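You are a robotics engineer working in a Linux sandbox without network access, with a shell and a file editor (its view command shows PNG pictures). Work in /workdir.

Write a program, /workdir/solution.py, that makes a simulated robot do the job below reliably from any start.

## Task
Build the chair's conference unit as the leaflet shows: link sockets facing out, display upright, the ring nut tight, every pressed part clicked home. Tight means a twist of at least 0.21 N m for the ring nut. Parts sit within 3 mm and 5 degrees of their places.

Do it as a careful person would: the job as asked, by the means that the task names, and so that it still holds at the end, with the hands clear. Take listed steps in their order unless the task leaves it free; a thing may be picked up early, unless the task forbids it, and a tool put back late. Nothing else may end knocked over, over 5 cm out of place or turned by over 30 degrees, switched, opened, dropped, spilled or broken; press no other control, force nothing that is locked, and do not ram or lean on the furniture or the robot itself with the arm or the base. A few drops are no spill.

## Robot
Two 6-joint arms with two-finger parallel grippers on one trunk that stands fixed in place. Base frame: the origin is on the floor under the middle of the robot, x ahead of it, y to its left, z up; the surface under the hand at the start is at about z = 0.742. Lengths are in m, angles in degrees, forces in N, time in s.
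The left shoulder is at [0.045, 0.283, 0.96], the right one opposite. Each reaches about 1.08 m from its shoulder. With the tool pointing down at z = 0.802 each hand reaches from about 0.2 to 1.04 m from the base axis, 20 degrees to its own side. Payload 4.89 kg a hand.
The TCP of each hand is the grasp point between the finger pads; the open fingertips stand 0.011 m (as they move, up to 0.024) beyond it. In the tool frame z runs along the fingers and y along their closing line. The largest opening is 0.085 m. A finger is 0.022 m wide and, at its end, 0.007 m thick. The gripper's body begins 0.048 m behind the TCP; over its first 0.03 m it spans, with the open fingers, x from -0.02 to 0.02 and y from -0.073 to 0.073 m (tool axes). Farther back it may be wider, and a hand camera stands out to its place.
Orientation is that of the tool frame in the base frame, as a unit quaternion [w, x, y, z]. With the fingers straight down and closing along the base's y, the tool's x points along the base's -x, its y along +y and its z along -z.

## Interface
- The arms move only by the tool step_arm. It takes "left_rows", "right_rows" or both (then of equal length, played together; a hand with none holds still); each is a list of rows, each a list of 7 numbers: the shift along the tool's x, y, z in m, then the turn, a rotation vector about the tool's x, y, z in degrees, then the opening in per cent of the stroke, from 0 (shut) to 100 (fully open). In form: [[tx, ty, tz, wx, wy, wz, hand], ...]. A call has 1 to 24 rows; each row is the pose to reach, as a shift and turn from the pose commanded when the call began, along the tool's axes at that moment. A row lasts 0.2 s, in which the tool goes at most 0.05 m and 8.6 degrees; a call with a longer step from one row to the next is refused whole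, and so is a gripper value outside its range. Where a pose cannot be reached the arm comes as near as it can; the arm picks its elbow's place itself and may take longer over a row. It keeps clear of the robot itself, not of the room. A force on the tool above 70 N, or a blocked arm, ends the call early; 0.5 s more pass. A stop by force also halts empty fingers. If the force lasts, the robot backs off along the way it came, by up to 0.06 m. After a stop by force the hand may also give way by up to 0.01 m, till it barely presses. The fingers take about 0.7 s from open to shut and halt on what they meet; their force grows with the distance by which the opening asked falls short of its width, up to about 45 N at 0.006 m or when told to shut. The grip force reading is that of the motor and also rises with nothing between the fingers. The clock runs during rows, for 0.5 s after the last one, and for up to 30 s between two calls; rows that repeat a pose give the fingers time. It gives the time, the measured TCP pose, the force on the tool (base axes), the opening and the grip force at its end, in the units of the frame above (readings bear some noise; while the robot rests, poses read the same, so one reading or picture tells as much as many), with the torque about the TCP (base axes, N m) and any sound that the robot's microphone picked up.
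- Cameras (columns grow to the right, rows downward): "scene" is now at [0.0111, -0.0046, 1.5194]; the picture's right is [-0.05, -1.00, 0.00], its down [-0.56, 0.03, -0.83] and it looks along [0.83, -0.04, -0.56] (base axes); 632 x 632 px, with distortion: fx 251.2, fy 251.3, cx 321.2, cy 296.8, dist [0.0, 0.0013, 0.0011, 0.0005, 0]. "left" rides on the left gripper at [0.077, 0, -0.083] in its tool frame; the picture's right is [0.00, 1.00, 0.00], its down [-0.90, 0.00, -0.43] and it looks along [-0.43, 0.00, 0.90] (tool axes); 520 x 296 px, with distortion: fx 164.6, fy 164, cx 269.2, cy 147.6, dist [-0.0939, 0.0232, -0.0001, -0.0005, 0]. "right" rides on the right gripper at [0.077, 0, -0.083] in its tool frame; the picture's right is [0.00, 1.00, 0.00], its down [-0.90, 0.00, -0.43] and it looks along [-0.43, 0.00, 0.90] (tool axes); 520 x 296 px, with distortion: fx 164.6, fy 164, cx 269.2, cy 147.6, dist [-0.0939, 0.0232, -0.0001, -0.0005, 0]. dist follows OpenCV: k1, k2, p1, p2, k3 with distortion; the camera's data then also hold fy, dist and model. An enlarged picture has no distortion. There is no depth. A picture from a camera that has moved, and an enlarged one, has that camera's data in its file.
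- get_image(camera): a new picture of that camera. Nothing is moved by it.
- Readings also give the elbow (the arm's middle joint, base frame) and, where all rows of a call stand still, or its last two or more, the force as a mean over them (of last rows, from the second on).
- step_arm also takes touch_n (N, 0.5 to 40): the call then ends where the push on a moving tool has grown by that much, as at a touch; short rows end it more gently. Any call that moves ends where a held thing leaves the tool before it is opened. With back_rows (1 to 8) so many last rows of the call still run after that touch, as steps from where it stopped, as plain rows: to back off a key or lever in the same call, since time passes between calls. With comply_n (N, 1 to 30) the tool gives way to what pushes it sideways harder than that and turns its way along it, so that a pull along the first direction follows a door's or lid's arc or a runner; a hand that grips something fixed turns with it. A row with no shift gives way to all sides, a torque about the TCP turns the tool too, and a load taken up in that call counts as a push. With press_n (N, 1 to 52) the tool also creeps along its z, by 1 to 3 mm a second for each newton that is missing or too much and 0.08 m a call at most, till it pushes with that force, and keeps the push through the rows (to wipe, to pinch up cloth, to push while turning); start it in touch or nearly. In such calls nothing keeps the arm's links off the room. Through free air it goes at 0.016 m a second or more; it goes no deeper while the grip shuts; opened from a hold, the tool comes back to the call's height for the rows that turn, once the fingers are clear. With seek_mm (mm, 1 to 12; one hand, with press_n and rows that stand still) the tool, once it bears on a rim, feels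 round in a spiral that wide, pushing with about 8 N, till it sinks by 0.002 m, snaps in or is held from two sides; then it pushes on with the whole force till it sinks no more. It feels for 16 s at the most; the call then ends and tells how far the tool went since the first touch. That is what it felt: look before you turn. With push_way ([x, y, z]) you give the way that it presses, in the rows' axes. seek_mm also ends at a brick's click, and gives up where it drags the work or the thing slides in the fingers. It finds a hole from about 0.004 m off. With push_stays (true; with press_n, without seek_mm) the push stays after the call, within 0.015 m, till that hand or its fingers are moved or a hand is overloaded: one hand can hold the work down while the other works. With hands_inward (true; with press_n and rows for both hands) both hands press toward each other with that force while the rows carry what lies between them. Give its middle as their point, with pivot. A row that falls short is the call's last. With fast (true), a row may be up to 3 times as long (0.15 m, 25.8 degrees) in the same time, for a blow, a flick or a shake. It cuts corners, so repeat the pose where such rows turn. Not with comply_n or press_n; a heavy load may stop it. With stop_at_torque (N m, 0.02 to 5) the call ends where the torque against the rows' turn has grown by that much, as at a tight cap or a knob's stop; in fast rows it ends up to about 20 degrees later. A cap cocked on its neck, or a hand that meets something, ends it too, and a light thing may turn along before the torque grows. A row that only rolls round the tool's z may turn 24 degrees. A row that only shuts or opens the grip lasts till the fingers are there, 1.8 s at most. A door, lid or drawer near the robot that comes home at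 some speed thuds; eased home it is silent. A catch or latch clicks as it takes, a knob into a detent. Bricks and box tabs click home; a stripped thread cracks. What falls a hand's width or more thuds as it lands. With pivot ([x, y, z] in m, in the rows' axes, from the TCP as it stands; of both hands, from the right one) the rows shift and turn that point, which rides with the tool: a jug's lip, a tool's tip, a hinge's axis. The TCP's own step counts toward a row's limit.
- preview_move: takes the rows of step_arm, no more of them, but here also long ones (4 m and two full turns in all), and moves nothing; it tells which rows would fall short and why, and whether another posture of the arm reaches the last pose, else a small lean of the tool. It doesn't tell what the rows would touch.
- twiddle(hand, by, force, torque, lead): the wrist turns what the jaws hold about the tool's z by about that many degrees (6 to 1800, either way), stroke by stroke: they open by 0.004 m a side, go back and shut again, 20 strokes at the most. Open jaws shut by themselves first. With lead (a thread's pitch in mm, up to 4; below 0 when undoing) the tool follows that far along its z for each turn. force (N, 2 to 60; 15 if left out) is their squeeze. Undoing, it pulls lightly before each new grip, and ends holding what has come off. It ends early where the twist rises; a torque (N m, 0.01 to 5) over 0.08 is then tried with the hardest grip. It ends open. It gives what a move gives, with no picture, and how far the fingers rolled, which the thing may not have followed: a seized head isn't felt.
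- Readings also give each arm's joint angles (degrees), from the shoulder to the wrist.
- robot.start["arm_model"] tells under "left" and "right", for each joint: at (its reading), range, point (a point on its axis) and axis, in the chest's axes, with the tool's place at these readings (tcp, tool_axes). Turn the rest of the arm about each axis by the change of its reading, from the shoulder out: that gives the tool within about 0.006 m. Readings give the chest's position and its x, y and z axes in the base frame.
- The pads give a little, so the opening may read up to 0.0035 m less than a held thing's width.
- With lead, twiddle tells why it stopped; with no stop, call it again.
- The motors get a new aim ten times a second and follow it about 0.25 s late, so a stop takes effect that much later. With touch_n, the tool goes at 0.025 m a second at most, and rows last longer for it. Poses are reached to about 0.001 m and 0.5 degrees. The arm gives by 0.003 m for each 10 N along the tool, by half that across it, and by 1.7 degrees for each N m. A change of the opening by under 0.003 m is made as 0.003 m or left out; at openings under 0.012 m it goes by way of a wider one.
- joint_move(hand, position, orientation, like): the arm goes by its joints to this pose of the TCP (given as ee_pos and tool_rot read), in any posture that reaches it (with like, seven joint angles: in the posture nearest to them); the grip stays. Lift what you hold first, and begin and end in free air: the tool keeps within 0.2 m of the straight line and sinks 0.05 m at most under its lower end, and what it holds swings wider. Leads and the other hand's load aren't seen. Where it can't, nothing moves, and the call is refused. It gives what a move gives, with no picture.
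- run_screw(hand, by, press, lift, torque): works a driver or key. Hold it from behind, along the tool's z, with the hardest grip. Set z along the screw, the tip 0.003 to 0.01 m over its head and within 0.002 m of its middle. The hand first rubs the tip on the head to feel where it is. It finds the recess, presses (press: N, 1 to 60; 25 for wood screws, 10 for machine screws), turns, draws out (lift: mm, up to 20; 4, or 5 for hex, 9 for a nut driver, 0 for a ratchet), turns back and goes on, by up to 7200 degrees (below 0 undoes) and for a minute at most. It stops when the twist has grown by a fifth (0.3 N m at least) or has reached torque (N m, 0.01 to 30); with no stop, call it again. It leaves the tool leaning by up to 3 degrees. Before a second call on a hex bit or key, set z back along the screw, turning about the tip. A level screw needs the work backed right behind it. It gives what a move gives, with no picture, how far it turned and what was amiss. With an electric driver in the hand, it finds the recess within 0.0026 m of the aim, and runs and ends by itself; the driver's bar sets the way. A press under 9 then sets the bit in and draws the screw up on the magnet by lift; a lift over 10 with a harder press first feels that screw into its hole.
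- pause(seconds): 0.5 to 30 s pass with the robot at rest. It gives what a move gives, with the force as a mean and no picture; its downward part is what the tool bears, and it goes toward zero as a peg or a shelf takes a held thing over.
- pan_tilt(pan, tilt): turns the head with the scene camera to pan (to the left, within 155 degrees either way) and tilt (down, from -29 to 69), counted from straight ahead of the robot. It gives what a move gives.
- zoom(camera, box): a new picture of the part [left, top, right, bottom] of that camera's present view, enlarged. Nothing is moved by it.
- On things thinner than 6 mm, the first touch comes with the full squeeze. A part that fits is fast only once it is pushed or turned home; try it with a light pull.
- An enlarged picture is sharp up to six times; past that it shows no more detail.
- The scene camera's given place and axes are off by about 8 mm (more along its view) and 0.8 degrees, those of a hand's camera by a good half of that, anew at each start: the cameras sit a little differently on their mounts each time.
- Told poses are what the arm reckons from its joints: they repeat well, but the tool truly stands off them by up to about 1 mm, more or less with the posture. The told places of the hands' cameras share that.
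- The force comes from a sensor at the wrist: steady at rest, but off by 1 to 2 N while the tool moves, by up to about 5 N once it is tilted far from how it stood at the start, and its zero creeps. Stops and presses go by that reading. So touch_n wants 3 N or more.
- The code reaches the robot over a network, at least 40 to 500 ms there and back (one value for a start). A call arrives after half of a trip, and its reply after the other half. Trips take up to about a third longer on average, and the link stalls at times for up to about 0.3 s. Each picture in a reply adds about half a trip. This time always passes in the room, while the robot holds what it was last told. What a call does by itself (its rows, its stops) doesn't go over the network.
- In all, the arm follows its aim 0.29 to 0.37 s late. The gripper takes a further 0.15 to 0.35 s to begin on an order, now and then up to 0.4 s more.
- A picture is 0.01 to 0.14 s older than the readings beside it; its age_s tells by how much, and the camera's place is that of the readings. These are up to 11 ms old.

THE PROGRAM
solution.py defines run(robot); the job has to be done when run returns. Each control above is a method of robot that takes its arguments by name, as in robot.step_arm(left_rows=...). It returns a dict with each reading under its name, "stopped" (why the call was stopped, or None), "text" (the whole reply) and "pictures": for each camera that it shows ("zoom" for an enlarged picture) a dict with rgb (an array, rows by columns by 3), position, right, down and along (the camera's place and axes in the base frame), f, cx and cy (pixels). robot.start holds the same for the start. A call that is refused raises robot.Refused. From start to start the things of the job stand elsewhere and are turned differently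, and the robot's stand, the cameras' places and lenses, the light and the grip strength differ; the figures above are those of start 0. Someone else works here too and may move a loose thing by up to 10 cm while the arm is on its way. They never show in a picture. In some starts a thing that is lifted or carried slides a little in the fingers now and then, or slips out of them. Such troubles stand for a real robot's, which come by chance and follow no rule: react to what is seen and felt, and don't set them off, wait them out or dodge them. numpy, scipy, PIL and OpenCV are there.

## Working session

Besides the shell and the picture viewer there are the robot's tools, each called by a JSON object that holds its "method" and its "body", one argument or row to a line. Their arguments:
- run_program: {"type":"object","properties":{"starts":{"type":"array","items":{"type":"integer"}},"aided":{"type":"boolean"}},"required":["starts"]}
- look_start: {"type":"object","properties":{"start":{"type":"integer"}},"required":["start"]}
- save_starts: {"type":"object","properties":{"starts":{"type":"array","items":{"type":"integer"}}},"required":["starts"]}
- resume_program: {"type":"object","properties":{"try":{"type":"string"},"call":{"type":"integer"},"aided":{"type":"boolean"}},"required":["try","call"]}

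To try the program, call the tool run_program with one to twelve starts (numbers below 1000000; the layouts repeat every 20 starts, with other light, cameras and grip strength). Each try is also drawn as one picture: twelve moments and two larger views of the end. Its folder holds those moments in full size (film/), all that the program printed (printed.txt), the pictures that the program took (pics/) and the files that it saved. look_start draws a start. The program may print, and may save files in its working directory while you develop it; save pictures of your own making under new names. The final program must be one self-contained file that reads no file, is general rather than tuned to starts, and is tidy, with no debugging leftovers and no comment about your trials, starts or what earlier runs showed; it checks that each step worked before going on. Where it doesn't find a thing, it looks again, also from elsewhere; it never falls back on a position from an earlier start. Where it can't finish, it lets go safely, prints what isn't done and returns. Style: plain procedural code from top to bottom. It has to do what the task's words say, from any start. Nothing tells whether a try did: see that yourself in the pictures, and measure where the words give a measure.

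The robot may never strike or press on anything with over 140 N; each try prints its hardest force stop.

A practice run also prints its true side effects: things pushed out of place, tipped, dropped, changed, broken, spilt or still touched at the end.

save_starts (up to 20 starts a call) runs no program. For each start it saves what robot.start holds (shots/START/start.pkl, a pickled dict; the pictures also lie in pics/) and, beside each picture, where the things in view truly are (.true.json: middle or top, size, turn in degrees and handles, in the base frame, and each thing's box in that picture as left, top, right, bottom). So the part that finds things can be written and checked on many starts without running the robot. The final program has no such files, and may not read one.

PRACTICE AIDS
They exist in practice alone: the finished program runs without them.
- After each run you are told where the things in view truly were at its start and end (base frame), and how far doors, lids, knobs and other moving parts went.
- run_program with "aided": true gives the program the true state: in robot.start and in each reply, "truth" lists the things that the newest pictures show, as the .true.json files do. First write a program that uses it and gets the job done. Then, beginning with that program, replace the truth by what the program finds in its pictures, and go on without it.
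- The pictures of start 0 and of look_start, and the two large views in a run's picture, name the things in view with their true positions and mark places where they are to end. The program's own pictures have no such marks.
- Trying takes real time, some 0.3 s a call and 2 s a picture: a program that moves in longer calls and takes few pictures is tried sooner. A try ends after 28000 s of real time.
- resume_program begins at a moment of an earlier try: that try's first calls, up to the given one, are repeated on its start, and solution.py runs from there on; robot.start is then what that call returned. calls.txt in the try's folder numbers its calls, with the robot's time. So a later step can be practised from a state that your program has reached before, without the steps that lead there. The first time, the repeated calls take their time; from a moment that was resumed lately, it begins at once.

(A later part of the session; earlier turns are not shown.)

{"method": "run_program", "body": {
  "starts": [20,21,22,23,24,25,26,27,28,29],
  "aided": true
}}

```text
start 20: the program ran to its end; ended at 19 s after 12 calls; force stops 0; side effects: none; picture: runs/012_start20/film.png
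truly, at the start (base frame, m): unit shell middle [0.84, 0.028, 0.768], turned -115.0 degrees; steel ballast middle [0.975, -0.168, 0.753], turned -73.0 degrees; main board middle [0.691, 0.267, 0.751], turned -108.0 degrees; link socket block middle [0.887, -0.222, 0.752], turned -95.0 degrees; link socket block middle [0.85, -0.329, 0.752], turned -107.0 degrees; loudspeaker driver middle [1.014, -0.321, 0.757], turned -77.0 degrees; top cover middle [0.93, 0.293, 0.753], turned -97.0 degrees; display module middle [0.807, 0.339, 0.749], turned -60.0 degrees; ring nut middle [0.908, -0.165, 0.747], turned -98.0 degrees; speaker grille middle [0.812, -0.223, 0.749], turned -92.0 degrees; green vote key middle [0.666, -0.139, 0.748], turned -123.0 degrees; yellow vote key middle [0.707, -0.211, 0.748], turned -105.0 degrees; orange vote key middle [0.853, -0.159, 0.748], turned -126.0 degrees; blue priority key middle [0.759, -0.286, 0.748], turned -59.0 degrees; red talk key middle [0.677, -0.347, 0.748], turned -142.0 degrees; volume knob middle [0.81, -0.16, 0.75], turned -130.0 degrees
truly, at the end (base frame, m): unit shell middle [0.84, 0.028, 0.768], turned -115.0 degrees; steel ballast middle [0.975, -0.168, 0.753], turned -73.0 degrees; main board middle [0.691, 0.267, 0.751], turned -108.0 degrees; link socket block middle [0.887, -0.222, 0.752], turned -95.0 degrees; link socket block middle [0.85, -0.329, 0.752], turned -107.0 degrees; loudspeaker driver middle [1.014, -0.321, 0.757], turned -77.0 degrees; top cover middle [0.93, 0.293, 0.753], turned -97.0 degrees; display module middle [0.807, 0.339, 0.749], turned -60.0 degrees; ring nut middle [0.908, -0.165, 0.747], turned -98.0 degrees; speaker grille middle [0.812, -0.223, 0.749], turned -92.0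 degrees; green vote key middle [0.666, -0.139, 0.748], turned -123.0 degrees; yellow vote key middle [0.707, -0.211, 0.748], turned -105.0 degrees; orange vote key middle [0.853, -0.159, 0.748], turned -126.0 degrees; blue priority key middle [0.759, -0.286, 0.748], turned -59.0 degrees; red talk key middle [0.677, -0.347, 0.748], turned -142.0 degrees; volume knob middle [0.81, -0.16, 0.75], turned -130.0 degrees
  park           t=3.4 F [-0.6  0.3  0.4] T [-0.03, -0.1, 0.0] gap 85.3 gf 0.1 
  park           t=6.2 F [ 0.  -0.1  0.1] T [-0.01, 0.01, 0.0] gap 85.3 gf 0.1 
dict_keys([])
  over           t=13.5 F [-1.1 -0.1  0.4] T [0.02, -0.15, 0.01] gap 85.3 gf 0.0 
  over           t=18.1 F [ 0.3 -0.4  0. ] T [0.05, 0.04, 0.02] gap 85.3 gf 0.1 
real 13.339869976043701 {'name': 'unit shell', 'centre': [0.84, 0.028, 0.768], 'size': [0.2, 0.163, 0.053], 'yaw': -115.0, 'tilt': 0, 'foot_top_z': [0.742, 0.795]}

start 21: the program ran to its end; ended at 15 s after 12 calls; force stops 0; side effects: none; picture: runs/012_start21/film.png
truly, at the start (base frame, m): unit shell middle [0.866, 0.076, 0.768], turned -102.0 degrees; steel ballast middle [0.983, -0.109, 0.753], turned -74.0 degrees; main board middle [0.819, 0.267, 0.751], turned -105.0 degrees; link socket block middle [0.983, -0.183, 0.752], turned -119.0 degrees; link socket block middle [0.936, -0.251, 0.752], turned -97.0 degrees; loudspeaker driver middle [0.91, -0.353, 0.757], turned -125.0 degrees; top cover middle [1.037, 0.32, 0.753], turned -95.0 degrees; display module middle [0.793, 0.395, 0.749], turned -100.0 degrees; ring nut middle [0.891, -0.082, 0.747], turned -65.0 degrees; speaker grille middle [0.861, -0.152, 0.749], turned -87.0 degrees; green vote key middle [0.793, -0.064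, 0.748], turned -114.0 degrees; yellow vote key middle [0.876, -0.224, 0.748], turned -99.0 degrees; orange vote key middle [0.804, -0.141, 0.748], turned -72.0 degrees; blue priority key middle [0.736, -0.201, 0.748], turned -64.0 degrees; red talk key middle [0.651, -0.217, 0.748], turned -99.0 degrees; volume knob middle [0.881, -0.279, 0.75], turned -61.0 degrees
truly, at the end (base frame, m): unit shell middle [0.866, 0.076, 0.768], turned -102.0 degrees; steel ballast middle [0.983, -0.109, 0.753], turned -74.0 degrees; main board middle [0.819, 0.267, 0.751], turned -105.0 degrees; link socket block middle [0.983, -0.183, 0.752], turned -119.0 degrees; link socket block middle [0.936, -0.251, 0.752], turned -97.0 degrees; loudspeaker driver middle [0.91, -0.353, 0.757], turned -125.0 degrees; top cover middle [1.037, 0.32, 0.753], turned -95.0 degrees; display module middle [0.793, 0.395, 0.749], turned -100.0 degrees; ring nut middle [0.891, -0.082, 0.747], turned -65.0 degrees; speaker grille middle [0.861, -0.152, 0.749], turned -87.0 degrees; green vote key middle [0.793, -0.064, 0.748], turned -114.0 degrees; yellow vote key middle [0.876, -0.224, 0.748], turned -99.0 degrees; orange vote key middle [0.804, -0.141, 0.748], turned -72.0 degrees; blue priority key middle [0.736, -0.201, 0.748], turned -64.0 degrees; red talk key middle [0.651, -0.217, 0.748], turned -99.0 degrees; volume knob middle [0.881, -0.279, 0.75], turned -61.0 degrees
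  park           t=3.0 F [-0.2 -0.2  0.5] T [0.05, -0.05, -0.01] gap 85.2 gf 0.1 
  park           t=5.8 F [ 0.3 -0.4  0.5] T [0.07, 0.05, 0.0] gap 85.2 gf 0.0 
dict_keys([])
  over           t=11.1 F [-0.6  0.4  0.6] T [-0.08, -0.08, 0.01] gap 85.2 gf 0.0 
  over           t=15.2 F [ 0.2 -0.2  0.2] T [0.03, 0.01, 0.01] gap 85.2 gf 0.1 
real 12.01901388168335 {'name': 'unit shell', 'centre': [0.866, 0.076, 0.768], 'size': [0.2, 0.163, 0.053], 'yaw': -102.0, 'tilt': 0, 'foot_top_z': [0.742, 0.795]}

start 22: the program ran to its end; ended at 19 s after 12 calls; force stops 0; side effects: none; picture: runs/012_start22/film.png
truly, at the start (base frame, m): unit shell middle [0.833, 0.138, 0.768], turned -101.0 degrees; steel ballast middle [0.925, -0.029, 0.753], turned -57.0 degrees; main board middle [0.698, 0.334, 0.751], turned -91.0 degrees; link socket block middle [0.828, -0.107, 0.752], turned -109.0 degrees; link socket block middle [0.9, -0.2, 0.752], turned -98.0 degrees; loudspeaker driver middle [1.01, -0.265, 0.757], turned -128.0 degrees; top cover middle [0.883, 0.419, 0.753], turned -85.0 degrees; display module middle [0.693, 0.472, 0.749], turned -115.0 degrees; ring nut middle [0.831, -0.01, 0.747], turned -86.0 degrees; speaker grille middle [0.714, -0.104, 0.749], turned -108.0 degrees; green vote key middle [0.724, -0.019, 0.748], turned -125.0 degrees; yellow vote key middle [0.648, -0.125, 0.748], turned -93.0 degrees; orange vote key middle [0.789, -0.039, 0.748], turned -111.0 degrees; blue priority key middle [0.798, -0.223, 0.748], turned -99.0 degrees; red talk key middle [0.696, -0.179, 0.748], turned -78.0 degrees; volume knob middle [0.887, -0.095, 0.75], turned -86.0 degrees
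truly, at the end (base frame, m): unit shell middle [0.833, 0.138, 0.768], turned -101.0 degrees; steel ballast middle [0.925, -0.029, 0.753], turned -57.0 degrees; main board middle [0.698, 0.334, 0.751], turned -91.0 degrees; link socket block middle [0.828, -0.107, 0.752], turned -109.0 degrees; link socket block middle [0.9, -0.2, 0.752], turned -98.0 degrees; loudspeaker driver middle [1.01, -0.265, 0.757], turned -128.0 degrees; top cover middle [0.883, 0.419, 0.753], turned -85.0 degrees; display module middle [0.693, 0.472, 0.749], turned -115.0 degrees; ring nut middle [0.831, -0.01, 0.747], turned -86.0 degrees; speaker grille middle [0.714, -0.104, 0.749], turned -108.0 degrees; green vote key middle [0.724, -0.019, 0.748], turned -125.0 degrees; yellow vote key middle [0.648, -0.125, 0.748], turned -93.0 degrees; orange vote key middle [0.789, -0.039, 0.748], turned -111.0 degrees; blue priority key middle [0.798, -0.223, 0.748], turned -99.0 degrees; red talk key middle [0.696, -0.179, 0.748], turned -78.0 degrees; volume knob middle [0.887, -0.095, 0.75], turned -86.0 degrees
  park           t=2.8 F [1.1 0.1 0.2] T [-0.01, 0.16, -0.01] gap 85.3 gf 0.1 
  park           t=6.1 F [-0.1  0.1 -0.1] T [-0.03, -0.01, -0.01] gap 85.3 gf 0.1 
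dict_keys([])
  over           t=13.6 F [ 0.1 -0.2  0.4] T [0.03, 0.01, 0.0] gap 85.3 gf 0.1 
  over           t=18.4 F [-0.1  0.4 -0.2] T [-0.05, -0.03, 0.01] gap 85.3 gf 0.0 
real 12.915947914123535 {'name': 'unit shell', 'centre': [0.833, 0.138, 0.768], 'size': [0.2, 0.163, 0.053], 'yaw': -101.0, 'tilt': 0, 'foot_top_z': [0.742, 0.795]}

start 23: the program ran to its end; ended at 15 s after 12 calls; force stops 0; side effects: none; picture: runs/012_start23/film.png
truly, at the start (base frame, m): unit shell middle [0.85, 0.062, 0.768], turned -99.0 degrees; steel ballast middle [0.982, -0.169, 0.753], turned -55.0 degrees; main board middle [0.775, 0.244, 0.751], turned -100.0 degrees; link socket block middle [0.941, -0.247, 0.752], turned -110.0 degrees; link socket block middle [0.963, -0.326, 0.752], turned -127.0 degrees; loudspeaker driver middle [1.036, -0.268, 0.757], turned -80.0 degrees; top cover middle [1.02, 0.292, 0.753], turned -83.0 degrees; display module middle [0.756, 0.361, 0.749], turned -85.0 degrees; ring nut middle [0.871, -0.149, 0.747], turned -66.0 degrees; speaker grille middle [0.869, -0.223, 0.749], turned -101.0 degrees; green vote key middle [0.7, -0.179, 0.748], turned -72.0 degrees; yellow vote key middle [0.812, -0.182, 0.748], turned -104.0 degrees; blue priority key middle [0.733, -0.221, 0.748], turned -79.0 degrees; red talk key middle [0.638, -0.314, 0.748], turned -65.0 degrees; volume knob middle [0.877, -0.313, 0.75], turned -87.0 degrees; short gooseneck middle [0.688, 0.0, 0.751], turned 69.0 degrees
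truly, at the end (base frame, m): unit shell middle [0.85, 0.062, 0.768], turned -99.0 degrees; steel ballast middle [0.982, -0.169, 0.753], turned -55.0 degrees; main board middle [0.775, 0.244, 0.751], turned -100.0 degrees; link socket block middle [0.941, -0.247, 0.752], turned -110.0 degrees; link socket block middle [0.963, -0.326, 0.752], turned -127.0 degrees; loudspeaker driver middle [1.036, -0.268, 0.757], turned -80.0 degrees; top cover middle [1.02, 0.292, 0.753], turned -83.0 degrees; display module middle [0.756, 0.361, 0.749], turned -85.0 degrees; ring nut middle [0.871, -0.149, 0.747], turned -66.0 degrees; speaker grille middle [0.869, -0.223, 0.749], turned -101.0 degrees; green vote key middle [0.7, -0.179, 0.748], turned -72.0 degrees; yellow vote key middle [0.812, -0.182, 0.748], turned -104.0 degrees; orange vote key middle [0.9, -0.075, 0.748], turned -73.0 degrees; blue priority key middle [0.733, -0.221, 0.748], turned -79.0 degrees; red talk key middle [0.638, -0.314, 0.748], turned -65.0 degrees; volume knob middle [0.877, -0.313, 0.75], turned -87.0 degrees
  park           t=2.9 F [ 1.2 -0.2 -0.2] T [0.04, 0.18, 0.02] gap 85.3 gf 0.0 
  park           t=5.4 F [ 0.2  0.5 -0.2] T [-0.09, 0.02, 0.0] gap 85.3 gf 0.0 
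dict_keys([])
  over           t=10.9 F [0.4 0.4 0. ] T [-0.07, 0.04, 0.01] gap 85.3 gf 0.1 
  over           t=14.9 F [ 0.   0.3 -0.3] T [-0.05, -0.01, 0.0] gap 85.3 gf 0.1 
real 11.490865707397461 {'name': 'unit shell', 'centre': [0.85, 0.062, 0.768], 'size': [0.2, 0.163, 0.053], 'yaw': -99.0, 'tilt': 0, 'foot_top_z': [0.742, 0.795]}

start 24: the program ran to its end; ended at 18 s after 12 calls; force stops 0; side effects: none; picture: runs/012_start24/film.png
truly, at the start (base frame, m): unit shell middle [0.856, 0.142, 0.768], turned -83.0 degrees; steel ballast middle [0.907, -0.055, 0.753], turned -91.0 degrees; main board middle [0.751, 0.338, 0.751], turned -109.0 degrees; link socket block middle [0.922, -0.113, 0.752], turned -82.0 degrees; link socket block middle [0.928, -0.171, 0.752], turned -116.0 degrees; loudspeaker driver middle [0.959, -0.25, 0.757], turned -106.0 degrees; top cover middle [0.964, 0.407, 0.753], turned -90.0 degrees; display module middle [0.842, 0.501, 0.749], turned -113.0 degrees; ring nut middle [0.816, -0.023, 0.747], turned -83.0 degrees; speaker grille middle [0.84, -0.111, 0.749], turned -93.0 degrees; green vote key middle [0.701, -0.093, 0.748], turned -115.0 degrees; yellow vote key middle [0.771, -0.138, 0.748], turned -115.0 degrees; orange vote key middle [0.753, 0.006, 0.748], turned -99.0 degrees; blue priority key middle [0.819, -0.171, 0.748], turned -66.0 degrees; red talk key middle [0.702, -0.147, 0.748], turned -74.0 degrees; volume knob middle [0.903, -0.246, 0.75], turned -69.0 degrees
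truly, at the end (base frame, m): unit shell middle [0.856, 0.142, 0.768], turned -83.0 degrees; steel ballast middle [0.907, -0.055, 0.753], turned -91.0 degrees; main board middle [0.751, 0.338, 0.751], turned -109.0 degrees; link socket block middle [0.922, -0.113, 0.752], turned -82.0 degrees; link socket block middle [0.928, -0.171, 0.752], turned -116.0 degrees; loudspeaker driver middle [0.959, -0.25, 0.757], turned -106.0 degrees; top cover middle [0.964, 0.407, 0.753], turned -90.0 degrees; display module middle [0.842, 0.501, 0.749], turned -113.0 degrees; ring nut middle [0.816, -0.023, 0.747], turned -83.0 degrees; speaker grille middle [0.84, -0.111, 0.749], turned -93.0 degrees; green vote key middle [0.701, -0.093, 0.748], turned -115.0 degrees; yellow vote key middle [0.771, -0.138, 0.748], turned -115.0 degrees; orange vote key middle [0.753, 0.006, 0.748], turned -99.0 degrees; blue priority key middle [0.819, -0.171, 0.748], turned -66.0 degrees; red talk key middle [0.702, -0.147, 0.748], turned -74.0 degrees; volume knob middle [0.903, -0.246, 0.75], turned -69.0 degrees
  park           t=2.6 F [ 0.5 -0.6  0. ] T [0.1, 0.07, 0.0] gap 85.1 gf 0.1 
  park           t=6.0 F [ 0.3 -0.5  0. ] T [0.07, 0.05, 0.0] gap 85.1 gf 0.1 
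dict_keys([])
  over           t=13.0 F [-0.3 -0.1 -0.2] T [0.01, -0.05, 0.0] gap 85.1 gf 0.0 
  over           t=17.8 F [-0.3  0.  -0.3] T [-0.01, -0.02, 0.01] gap 85.1 gf 0.0 
real 12.560956478118896 {'name': 'unit shell', 'centre': [0.856, 0.142, 0.768], 'size': [0.2, 0.163, 0.053], 'yaw': -83.0, 'tilt': 0, 'foot_top_z': [0.742, 0.795]}

start 25: the program ran to its end; ended at 18 s after 12 calls; force stops 0; side effects: none; picture: runs/012_start25/film.png
truly, at the start (base frame, m): unit shell middle [0.806, 0.095, 0.768], turned -92.0 degrees; steel ballast middle [0.922, -0.006, 0.753], turned -77.0 degrees; main board middle [0.736, 0.32, 0.751], turned -89.0 degrees; link socket block middle [0.992, -0.024, 0.752], turned -41.0 degrees; link socket block middle [0.899, -0.075, 0.752], turned -124.0 degrees; loudspeaker driver middle [0.923, -0.272, 0.757], turned -93.0 degrees; top cover middle [0.905, 0.348, 0.753], turned -99.0 degrees; display module middle [0.669, 0.468, 0.749], turned -115.0 degrees; ring nut middle [0.814, -0.057, 0.747], turned -79.0 degrees; speaker grille middle [0.844, -0.152, 0.749], turned -94.0 degrees; green vote key middle [0.688, -0.055, 0.748], turned -72.0 degrees; yellow vote key middle [0.695, -0.1, 0.748], turned -82.0 degrees; orange vote key middle [0.767, -0.066, 0.748], turned -71.0 degrees; blue priority key middle [0.713, -0.194, 0.748], turned -121.0 degrees; red talk key middle [0.702, -0.25, 0.748], turned -101.0 degrees; volume knob middle [0.911, -0.147, 0.75], turned -81.0 degrees
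truly, at the end (base frame, m): unit shell middle [0.806, 0.095, 0.768], turned -92.0 degrees; steel ballast middle [0.922, -0.006, 0.753], turned -77.0 degrees; main board middle [0.736, 0.32, 0.751], turned -89.0 degrees; link socket block middle [0.992, -0.024, 0.752], turned -41.0 degrees; link socket block middle [0.899, -0.075, 0.752], turned -124.0 degrees; loudspeaker driver middle [0.923, -0.272, 0.757], turned -93.0 degrees; top cover middle [0.905, 0.348, 0.753], turned -99.0 degrees; display module middle [0.669, 0.468, 0.749], turned -115.0 degrees; ring nut middle [0.814, -0.057, 0.747], turned -79.0 degrees; speaker grille middle [0.844, -0.152, 0.749], turned -94.0 degrees; green vote key middle [0.688, -0.055, 0.748], turned -72.0 degrees; yellow vote key middle [0.695, -0.1, 0.748], turned -82.0 degrees; orange vote key middle [0.767, -0.066, 0.748], turned -71.0 degrees; blue priority key middle [0.713, -0.194, 0.748], turned -121.0 degrees; red talk key middle [0.702, -0.25, 0.748], turned -101.0 degrees; volume knob middle [0.911, -0.147, 0.75], turned -81.0 degrees
  park           t=3.0 F [ 0.5  0.2 -0.2] T [0.0, 0.06, 0.01] gap 85.2 gf 0.2 
  park           t=6.1 F [ 0.3 -1.1  0.1] T [0.15, 0.05, 0.0] gap 85.2 gf 0.0 
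dict_keys([])
  over           t=12.7 F [-0.4  0.3  0.4] T [-0.06, -0.05, 0.0] gap 85.2 gf 0.0 
  over           t=17.2 F [ 0.8 -0.9 -0.1] T [0.12, 0.09, -0.01] gap 85.2 gf 0.1 
real 12.91315221786499 {'name': 'unit shell', 'centre': [0.806, 0.095, 0.768], 'size': [0.2, 0.163, 0.053], 'yaw': -92.0, 'tilt': 0, 'foot_top_z': [0.742, 0.795]}

start 26: the program ran to its end; ended at 20 s after 12 calls; force stops 0; side effects: none; picture: runs/012_start26/film.png
truly, at the start (base frame, m): unit shell middle [0.846, 0.057, 0.768], turned -111.0 degrees; steel ballast middle [0.953, -0.137, 0.753], turned -118.0 degrees; main board middle [0.77, 0.275, 0.751], turned -88.0 degrees; link socket block middle [1.0, -0.227, 0.752], turned -93.0 degrees; link socket block middle [0.934, -0.204, 0.752], turned -95.0 degrees; loudspeaker driver middle [0.967, -0.331, 0.757], turned -75.0 degrees; top cover middle [0.942, 0.317, 0.753], turned -91.0 degrees; display module middle [0.734, 0.403, 0.749], turned -72.0 degrees; ring nut middle [0.866, -0.128, 0.747], turned -75.0 degrees; speaker grille middle [0.843, -0.19, 0.749], turned -93.0 degrees; green vote key middle [0.706, -0.154, 0.748], turned -68.0 degrees; yellow vote key middle [0.778, -0.252, 0.748], turned -92.0 degrees; orange vote key middle [0.798, -0.106, 0.748], turned -94.0 degrees; blue priority key middle [0.723, -0.207, 0.748], turned -59.0 degrees; red talk key middle [0.882, -0.265, 0.748], turned -80.0 degrees; volume knob middle [0.81, -0.292, 0.75], turned -90.0 degrees
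truly, at the end (base frame, m): unit shell middle [0.846, 0.057, 0.768], turned -111.0 degrees; steel ballast middle [0.953, -0.137, 0.753], turned -118.0 degrees; main board middle [0.77, 0.275, 0.751], turned -88.0 degrees; link socket block middle [1.0, -0.227, 0.752], turned -93.0 degrees; link socket block middle [0.934, -0.204, 0.752], turned -95.0 degrees; loudspeaker driver middle [0.967, -0.331, 0.757], turned -75.0 degrees; top cover middle [0.942, 0.317, 0.753], turned -91.0 degrees; display module middle [0.734, 0.403, 0.749], turned -72.0 degrees; ring nut middle [0.866, -0.128, 0.747], turned -75.0 degrees; speaker grille middle [0.843, -0.19, 0.749], turned -93.0 degrees; green vote key middle [0.706, -0.154, 0.748], turned -68.0 degrees; yellow vote key middle [0.778, -0.252, 0.748], turned -92.0 degrees; orange vote key middle [0.798, -0.106, 0.748], turned -94.0 degrees; blue priority key middle [0.723, -0.207, 0.748], turned -59.0 degrees; red talk key middle [0.882, -0.265, 0.748], turned -80.0 degrees; volume knob middle [0.81, -0.292, 0.75], turned -90.0 degrees
  park           t=3.3 F [-0.1 -0.3  0. ] T [0.05, -0.01, 0.0] gap 85.3 gf 0.0 
  park           t=6.1 F [-0.2  0.5  0.7] T [-0.08, 0.0, -0.02] gap 85.3 gf 0.1 
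dict_keys([])
  over           t=14.6 F [-0.3 -0.2  0.1] T [0.03, -0.03, -0.01] gap 85.3 gf 0.0 
  over           t=19.5 F [-0.2  0.4 -0.2] T [-0.04, -0.04, -0.01] gap 85.3 gf 0.0 
real 12.766225337982178 {'name': 'unit shell', 'centre': [0.846, 0.057, 0.768], 'size': [0.2, 0.163, 0.053], 'yaw': -111.0, 'tilt': 0, 'foot_top_z': [0.742, 0.795]}

start 27: the program ran to its end; ended at 16 s after 12 calls; force stops 0; side effects: none; picture: runs/012_start27/film.png
truly, at the start (base frame, m): unit shell middle [0.825, 0.383, 0.768], turned -82.0 degrees; steel ballast middle [0.931, 0.219, 0.753], turned -44.0 degrees; main board middle [0.627, 0.536, 0.751], turned -49.0 degrees; link socket block middle [0.988, 0.168, 0.752], turned -68.0 degrees; link socket block middle [0.897, 0.112, 0.752], turned -110.0 degrees; loudspeaker driver middle [0.957, -0.007, 0.757], turned -78.0 degrees; top cover middle [0.777, 0.629, 0.753], turned -73.0 degrees; display module middle [0.529, 0.654, 0.749], turned -99.0 degrees; ring nut middle [0.858, 0.205, 0.747], turned -63.0 degrees; speaker grille middle [0.827, 0.131, 0.749], turned -74.0 degrees; green vote key middle [0.8, 0.197, 0.748], turned -46.0 degrees; yellow vote key middle [0.739, 0.099, 0.748], turned -65.0 degrees; orange vote key middle [0.727, 0.18, 0.748], turned -88.0 degrees; blue priority key middle [0.803, -0.007, 0.748], turned -79.0 degrees; red talk key middle [0.763, -0.016, 0.748], turned -74.0 degrees; volume knob middle [0.833, 0.038, 0.75], turned -54.0 degrees
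truly, at the end (base frame, m): unit shell middle [0.825, 0.383, 0.768], turned -82.0 degrees; steel ballast middle [0.931, 0.219, 0.753], turned -44.0 degrees; main board middle [0.627, 0.536, 0.751], turned -49.0 degrees; link socket block middle [0.988, 0.168, 0.752], turned -68.0 degrees; link socket block middle [0.897, 0.112, 0.752], turned -110.0 degrees; loudspeaker driver middle [0.957, -0.007, 0.757], turned -78.0 degrees; top cover middle [0.777, 0.629, 0.753], turned -73.0 degrees; display module middle [0.529, 0.654, 0.749], turned -99.0 degrees; ring nut middle [0.858, 0.205, 0.747], turned -63.0 degrees; speaker grille middle [0.827, 0.131, 0.749], turned -74.0 degrees; green vote key middle [0.8, 0.197, 0.748], turned -46.0 degrees; yellow vote key middle [0.739, 0.099, 0.748], turned -65.0 degrees; orange vote key middle [0.727, 0.18, 0.748], turned -88.0 degrees; blue priority key middle [0.803, -0.007, 0.748], turned -79.0 degrees; red talk key middle [0.763, -0.016, 0.748], turned -74.0 degrees; volume knob middle [0.833, 0.038, 0.75], turned -54.0 degrees
  park           t=2.1 F [ 0.1  0.  -0.3] T [0.0, 0.02, 0.0] gap 85.0 gf 0.0 
  park           t=5.8 F [0.1 0.  0.1] T [0.0, 0.01, 0.0] gap 85.0 gf 0.2 
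dict_keys([])
  over           t=11.0 F [-0.4 -0.2 -0.4] T [0.01, -0.05, 0.01] gap 85.0 gf 0.0 
  over           t=15.8 F [-0.2 -0.1  0. ] T [0.02, -0.04, -0.01] gap 85.0 gf 0.0 
real 12.150674819946289 {'name': 'unit shell', 'centre': [0.825, 0.383, 0.768], 'size': [0.2, 0.163, 0.053], 'yaw': -82.0, 'tilt': 0, 'foot_top_z': [0.742, 0.795]}

start 28: the program ran to its end; ended at 19 s after 12 calls; force stops 0; side effects: none; picture: runs/012_start28/film.png
truly, at the start (base frame, m): unit shell middle [0.873, 0.092, 0.768], turned -71.0 degrees; steel ballast middle [0.946, -0.083, 0.753], turned -78.0 degrees; main board middle [0.727, 0.309, 0.751], turned -117.0 degrees; link socket block middle [0.935, -0.159, 0.752], turned -65.0 degrees; link socket block middle [0.872, -0.247, 0.752], turned -107.0 degrees; loudspeaker driver middle [0.951, -0.314, 0.757], turned -98.0 degrees; top cover middle [0.925, 0.332, 0.753], turned -94.0 degrees; display module middle [0.818, 0.478, 0.749], turned -109.0 degrees; ring nut middle [0.856, -0.069, 0.747], turned -65.0 degrees; speaker grille middle [0.838, -0.141, 0.749], turned -103.0 degrees; green vote key middle [0.77, -0.116, 0.748], turned -100.0 degrees; yellow vote key middle [0.726, -0.071, 0.748], turned -79.0 degrees; orange vote key middle [0.78, -0.058, 0.748], turned -78.0 degrees; blue priority key middle [0.811, -0.231, 0.748], turned -47.0 degrees; red talk key middle [0.671, -0.276, 0.748], turned -92.0 degrees; volume knob middle [0.888, -0.205, 0.75], turned -94.0 degrees
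truly, at the end (base frame, m): unit shell middle [0.873, 0.092, 0.768], turned -71.0 degrees; steel ballast middle [0.946, -0.083, 0.753], turned -78.0 degrees; main board middle [0.727, 0.309, 0.751], turned -117.0 degrees; link socket block middle [0.935, -0.159, 0.752], turned -65.0 degrees; link socket block middle [0.872, -0.247, 0.752], turned -107.0 degrees; loudspeaker driver middle [0.951, -0.314, 0.757], turned -98.0 degrees; top cover middle [0.925, 0.332, 0.753], turned -94.0 degrees; display module middle [0.818, 0.478, 0.749], turned -109.0 degrees; ring nut middle [0.856, -0.069, 0.747], turned -65.0 degrees; speaker grille middle [0.838, -0.141, 0.749], turned -103.0 degrees; green vote key middle [0.77, -0.116, 0.748], turned -100.0 degrees; yellow vote key middle [0.726, -0.071, 0.748], turned -79.0 degrees; orange vote key middle [0.78, -0.058, 0.748], turned -78.0 degrees; blue priority key middle [0.811, -0.231, 0.748], turned -47.0 degrees; red talk key middle [0.671, -0.276, 0.748], turned -92.0 degrees; volume knob middle [0.888, -0.205, 0.75], turned -94.0 degrees
  park           t=3.0 F [ 0.9 -0.1  0.3] T [0.02, 0.1, 0.03] gap 85.1 gf 0.1 
  park           t=6.2 F [-0.6 -0.4 -0.3] T [0.05, -0.06, -0.01] gap 85.1 gf 0.0 
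dict_keys([])
  over           t=13.4 F [-0.1  0.2  0.4] T [-0.02, -0.02, 0.01] gap 85.1 gf 0.0 
  over           t=18.2 F [ 0.2  0.3 -0.5] T [-0.06, 0.03, -0.01] gap 85.1 gf 0.0 
real 13.723532676696777 {'name': 'unit shell', 'centre': [0.873, 0.092, 0.768], 'size': [0.2, 0.163, 0.053], 'yaw': -71.0, 'tilt': 0, 'foot_top_z': [0.742, 0.795]}

start 29: the program ran to its end; ended at 22 s after 12 calls; force stops 0; side effects: none; picture: runs/012_start29/film.png
truly, at the start (base frame, m): unit shell middle [0.889, 0.032, 0.768], turned -112.0 degrees; steel ballast middle [0.954, -0.141, 0.753], turned -69.0 degrees; main board middle [0.804, 0.235, 0.751], turned -109.0 degrees; link socket block middle [0.938, -0.244, 0.752], turned -87.0 degrees; link socket block middle [0.947, -0.321, 0.752], turned -88.0 degrees; loudspeaker driver middle [1.005, -0.255, 0.757], turned -122.0 degrees; top cover middle [0.973, 0.324, 0.753], turned -106.0 degrees; display module middle [0.796, 0.391, 0.749], turned -118.0 degrees; ring nut middle [0.825, -0.13, 0.747], turned -76.0 degrees; speaker grille middle [0.822, -0.228, 0.749], turned -92.0 degrees; green vote key middle [0.89, -0.165, 0.748], turned -124.0 degrees; yellow vote key middle [0.658, -0.201, 0.748], turned -90.0 degrees; orange vote key middle [0.77, -0.123, 0.748], turned -127.0 degrees; blue priority key middle [0.627, -0.26, 0.748], turned -88.0 degrees; red talk key middle [0.722, -0.361, 0.748], turned -121.0 degrees; volume knob middle [0.702, -0.219, 0.75], turned -128.0 degrees
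truly, at the end (base frame, m): unit shell middle [0.889, 0.032, 0.768], turned -112.0 degrees; steel ballast middle [0.954, -0.141, 0.753], turned -69.0 degrees; main board middle [0.804, 0.235, 0.751], turned -109.0 degrees; link socket block middle [0.938, -0.244, 0.752], turned -87.0 degrees; link socket block middle [0.947, -0.321, 0.752], turned -88.0 degrees; loudspeaker driver middle [1.005, -0.255, 0.757], turned -122.0 degrees; top cover middle [0.973, 0.324, 0.753], turned -106.0 degrees; display module middle [0.796, 0.391, 0.749], turned -118.0 degrees; ring nut middle [0.825, -0.13, 0.747], turned -76.0 degrees; speaker grille middle [0.822, -0.228, 0.749], turned -92.0 degrees; green vote key middle [0.89, -0.165, 0.748], turned -124.0 degrees; yellow vote key middle [0.658, -0.201, 0.748], turned -90.0 degrees; orange vote key middle [0.77, -0.123, 0.748], turned -127.0 degrees; blue priority key middle [0.627, -0.26, 0.748], turned -88.0 degrees; red talk key middle [0.722, -0.361, 0.748], turned -121.0 degrees; volume knob middle [0.702, -0.219, 0.75], turned -128.0 degrees
  park           t=4.4 F [-0.3  0.3 -0.1] T [-0.04, -0.03, -0.01] gap 85.1 gf 0.1 
  park           t=7.2 F [ 0.4 -0.1  0.1] T [-0.01, 0.04, 0.01] gap 85.1 gf 0.0 
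dict_keys([])
  over           t=16.3 F [-0.4 -0.3 -0.2] T [0.04, -0.05, 0.01] gap 85.1 gf 0.2 
  over           t=21.3 F [ 0.1 -0.3 -0.4] T [0.02, -0.01, 0.0] gap 85.1 gf 0.0 
real 15.217992305755615 {'name': 'unit shell', 'centre': [0.889, 0.032, 0.768], 'size': [0.2, 0.163, 0.053], 'yaw': -112.0, 'tilt': 0, 'foot_top_z': [0.742, 0.795]}
```

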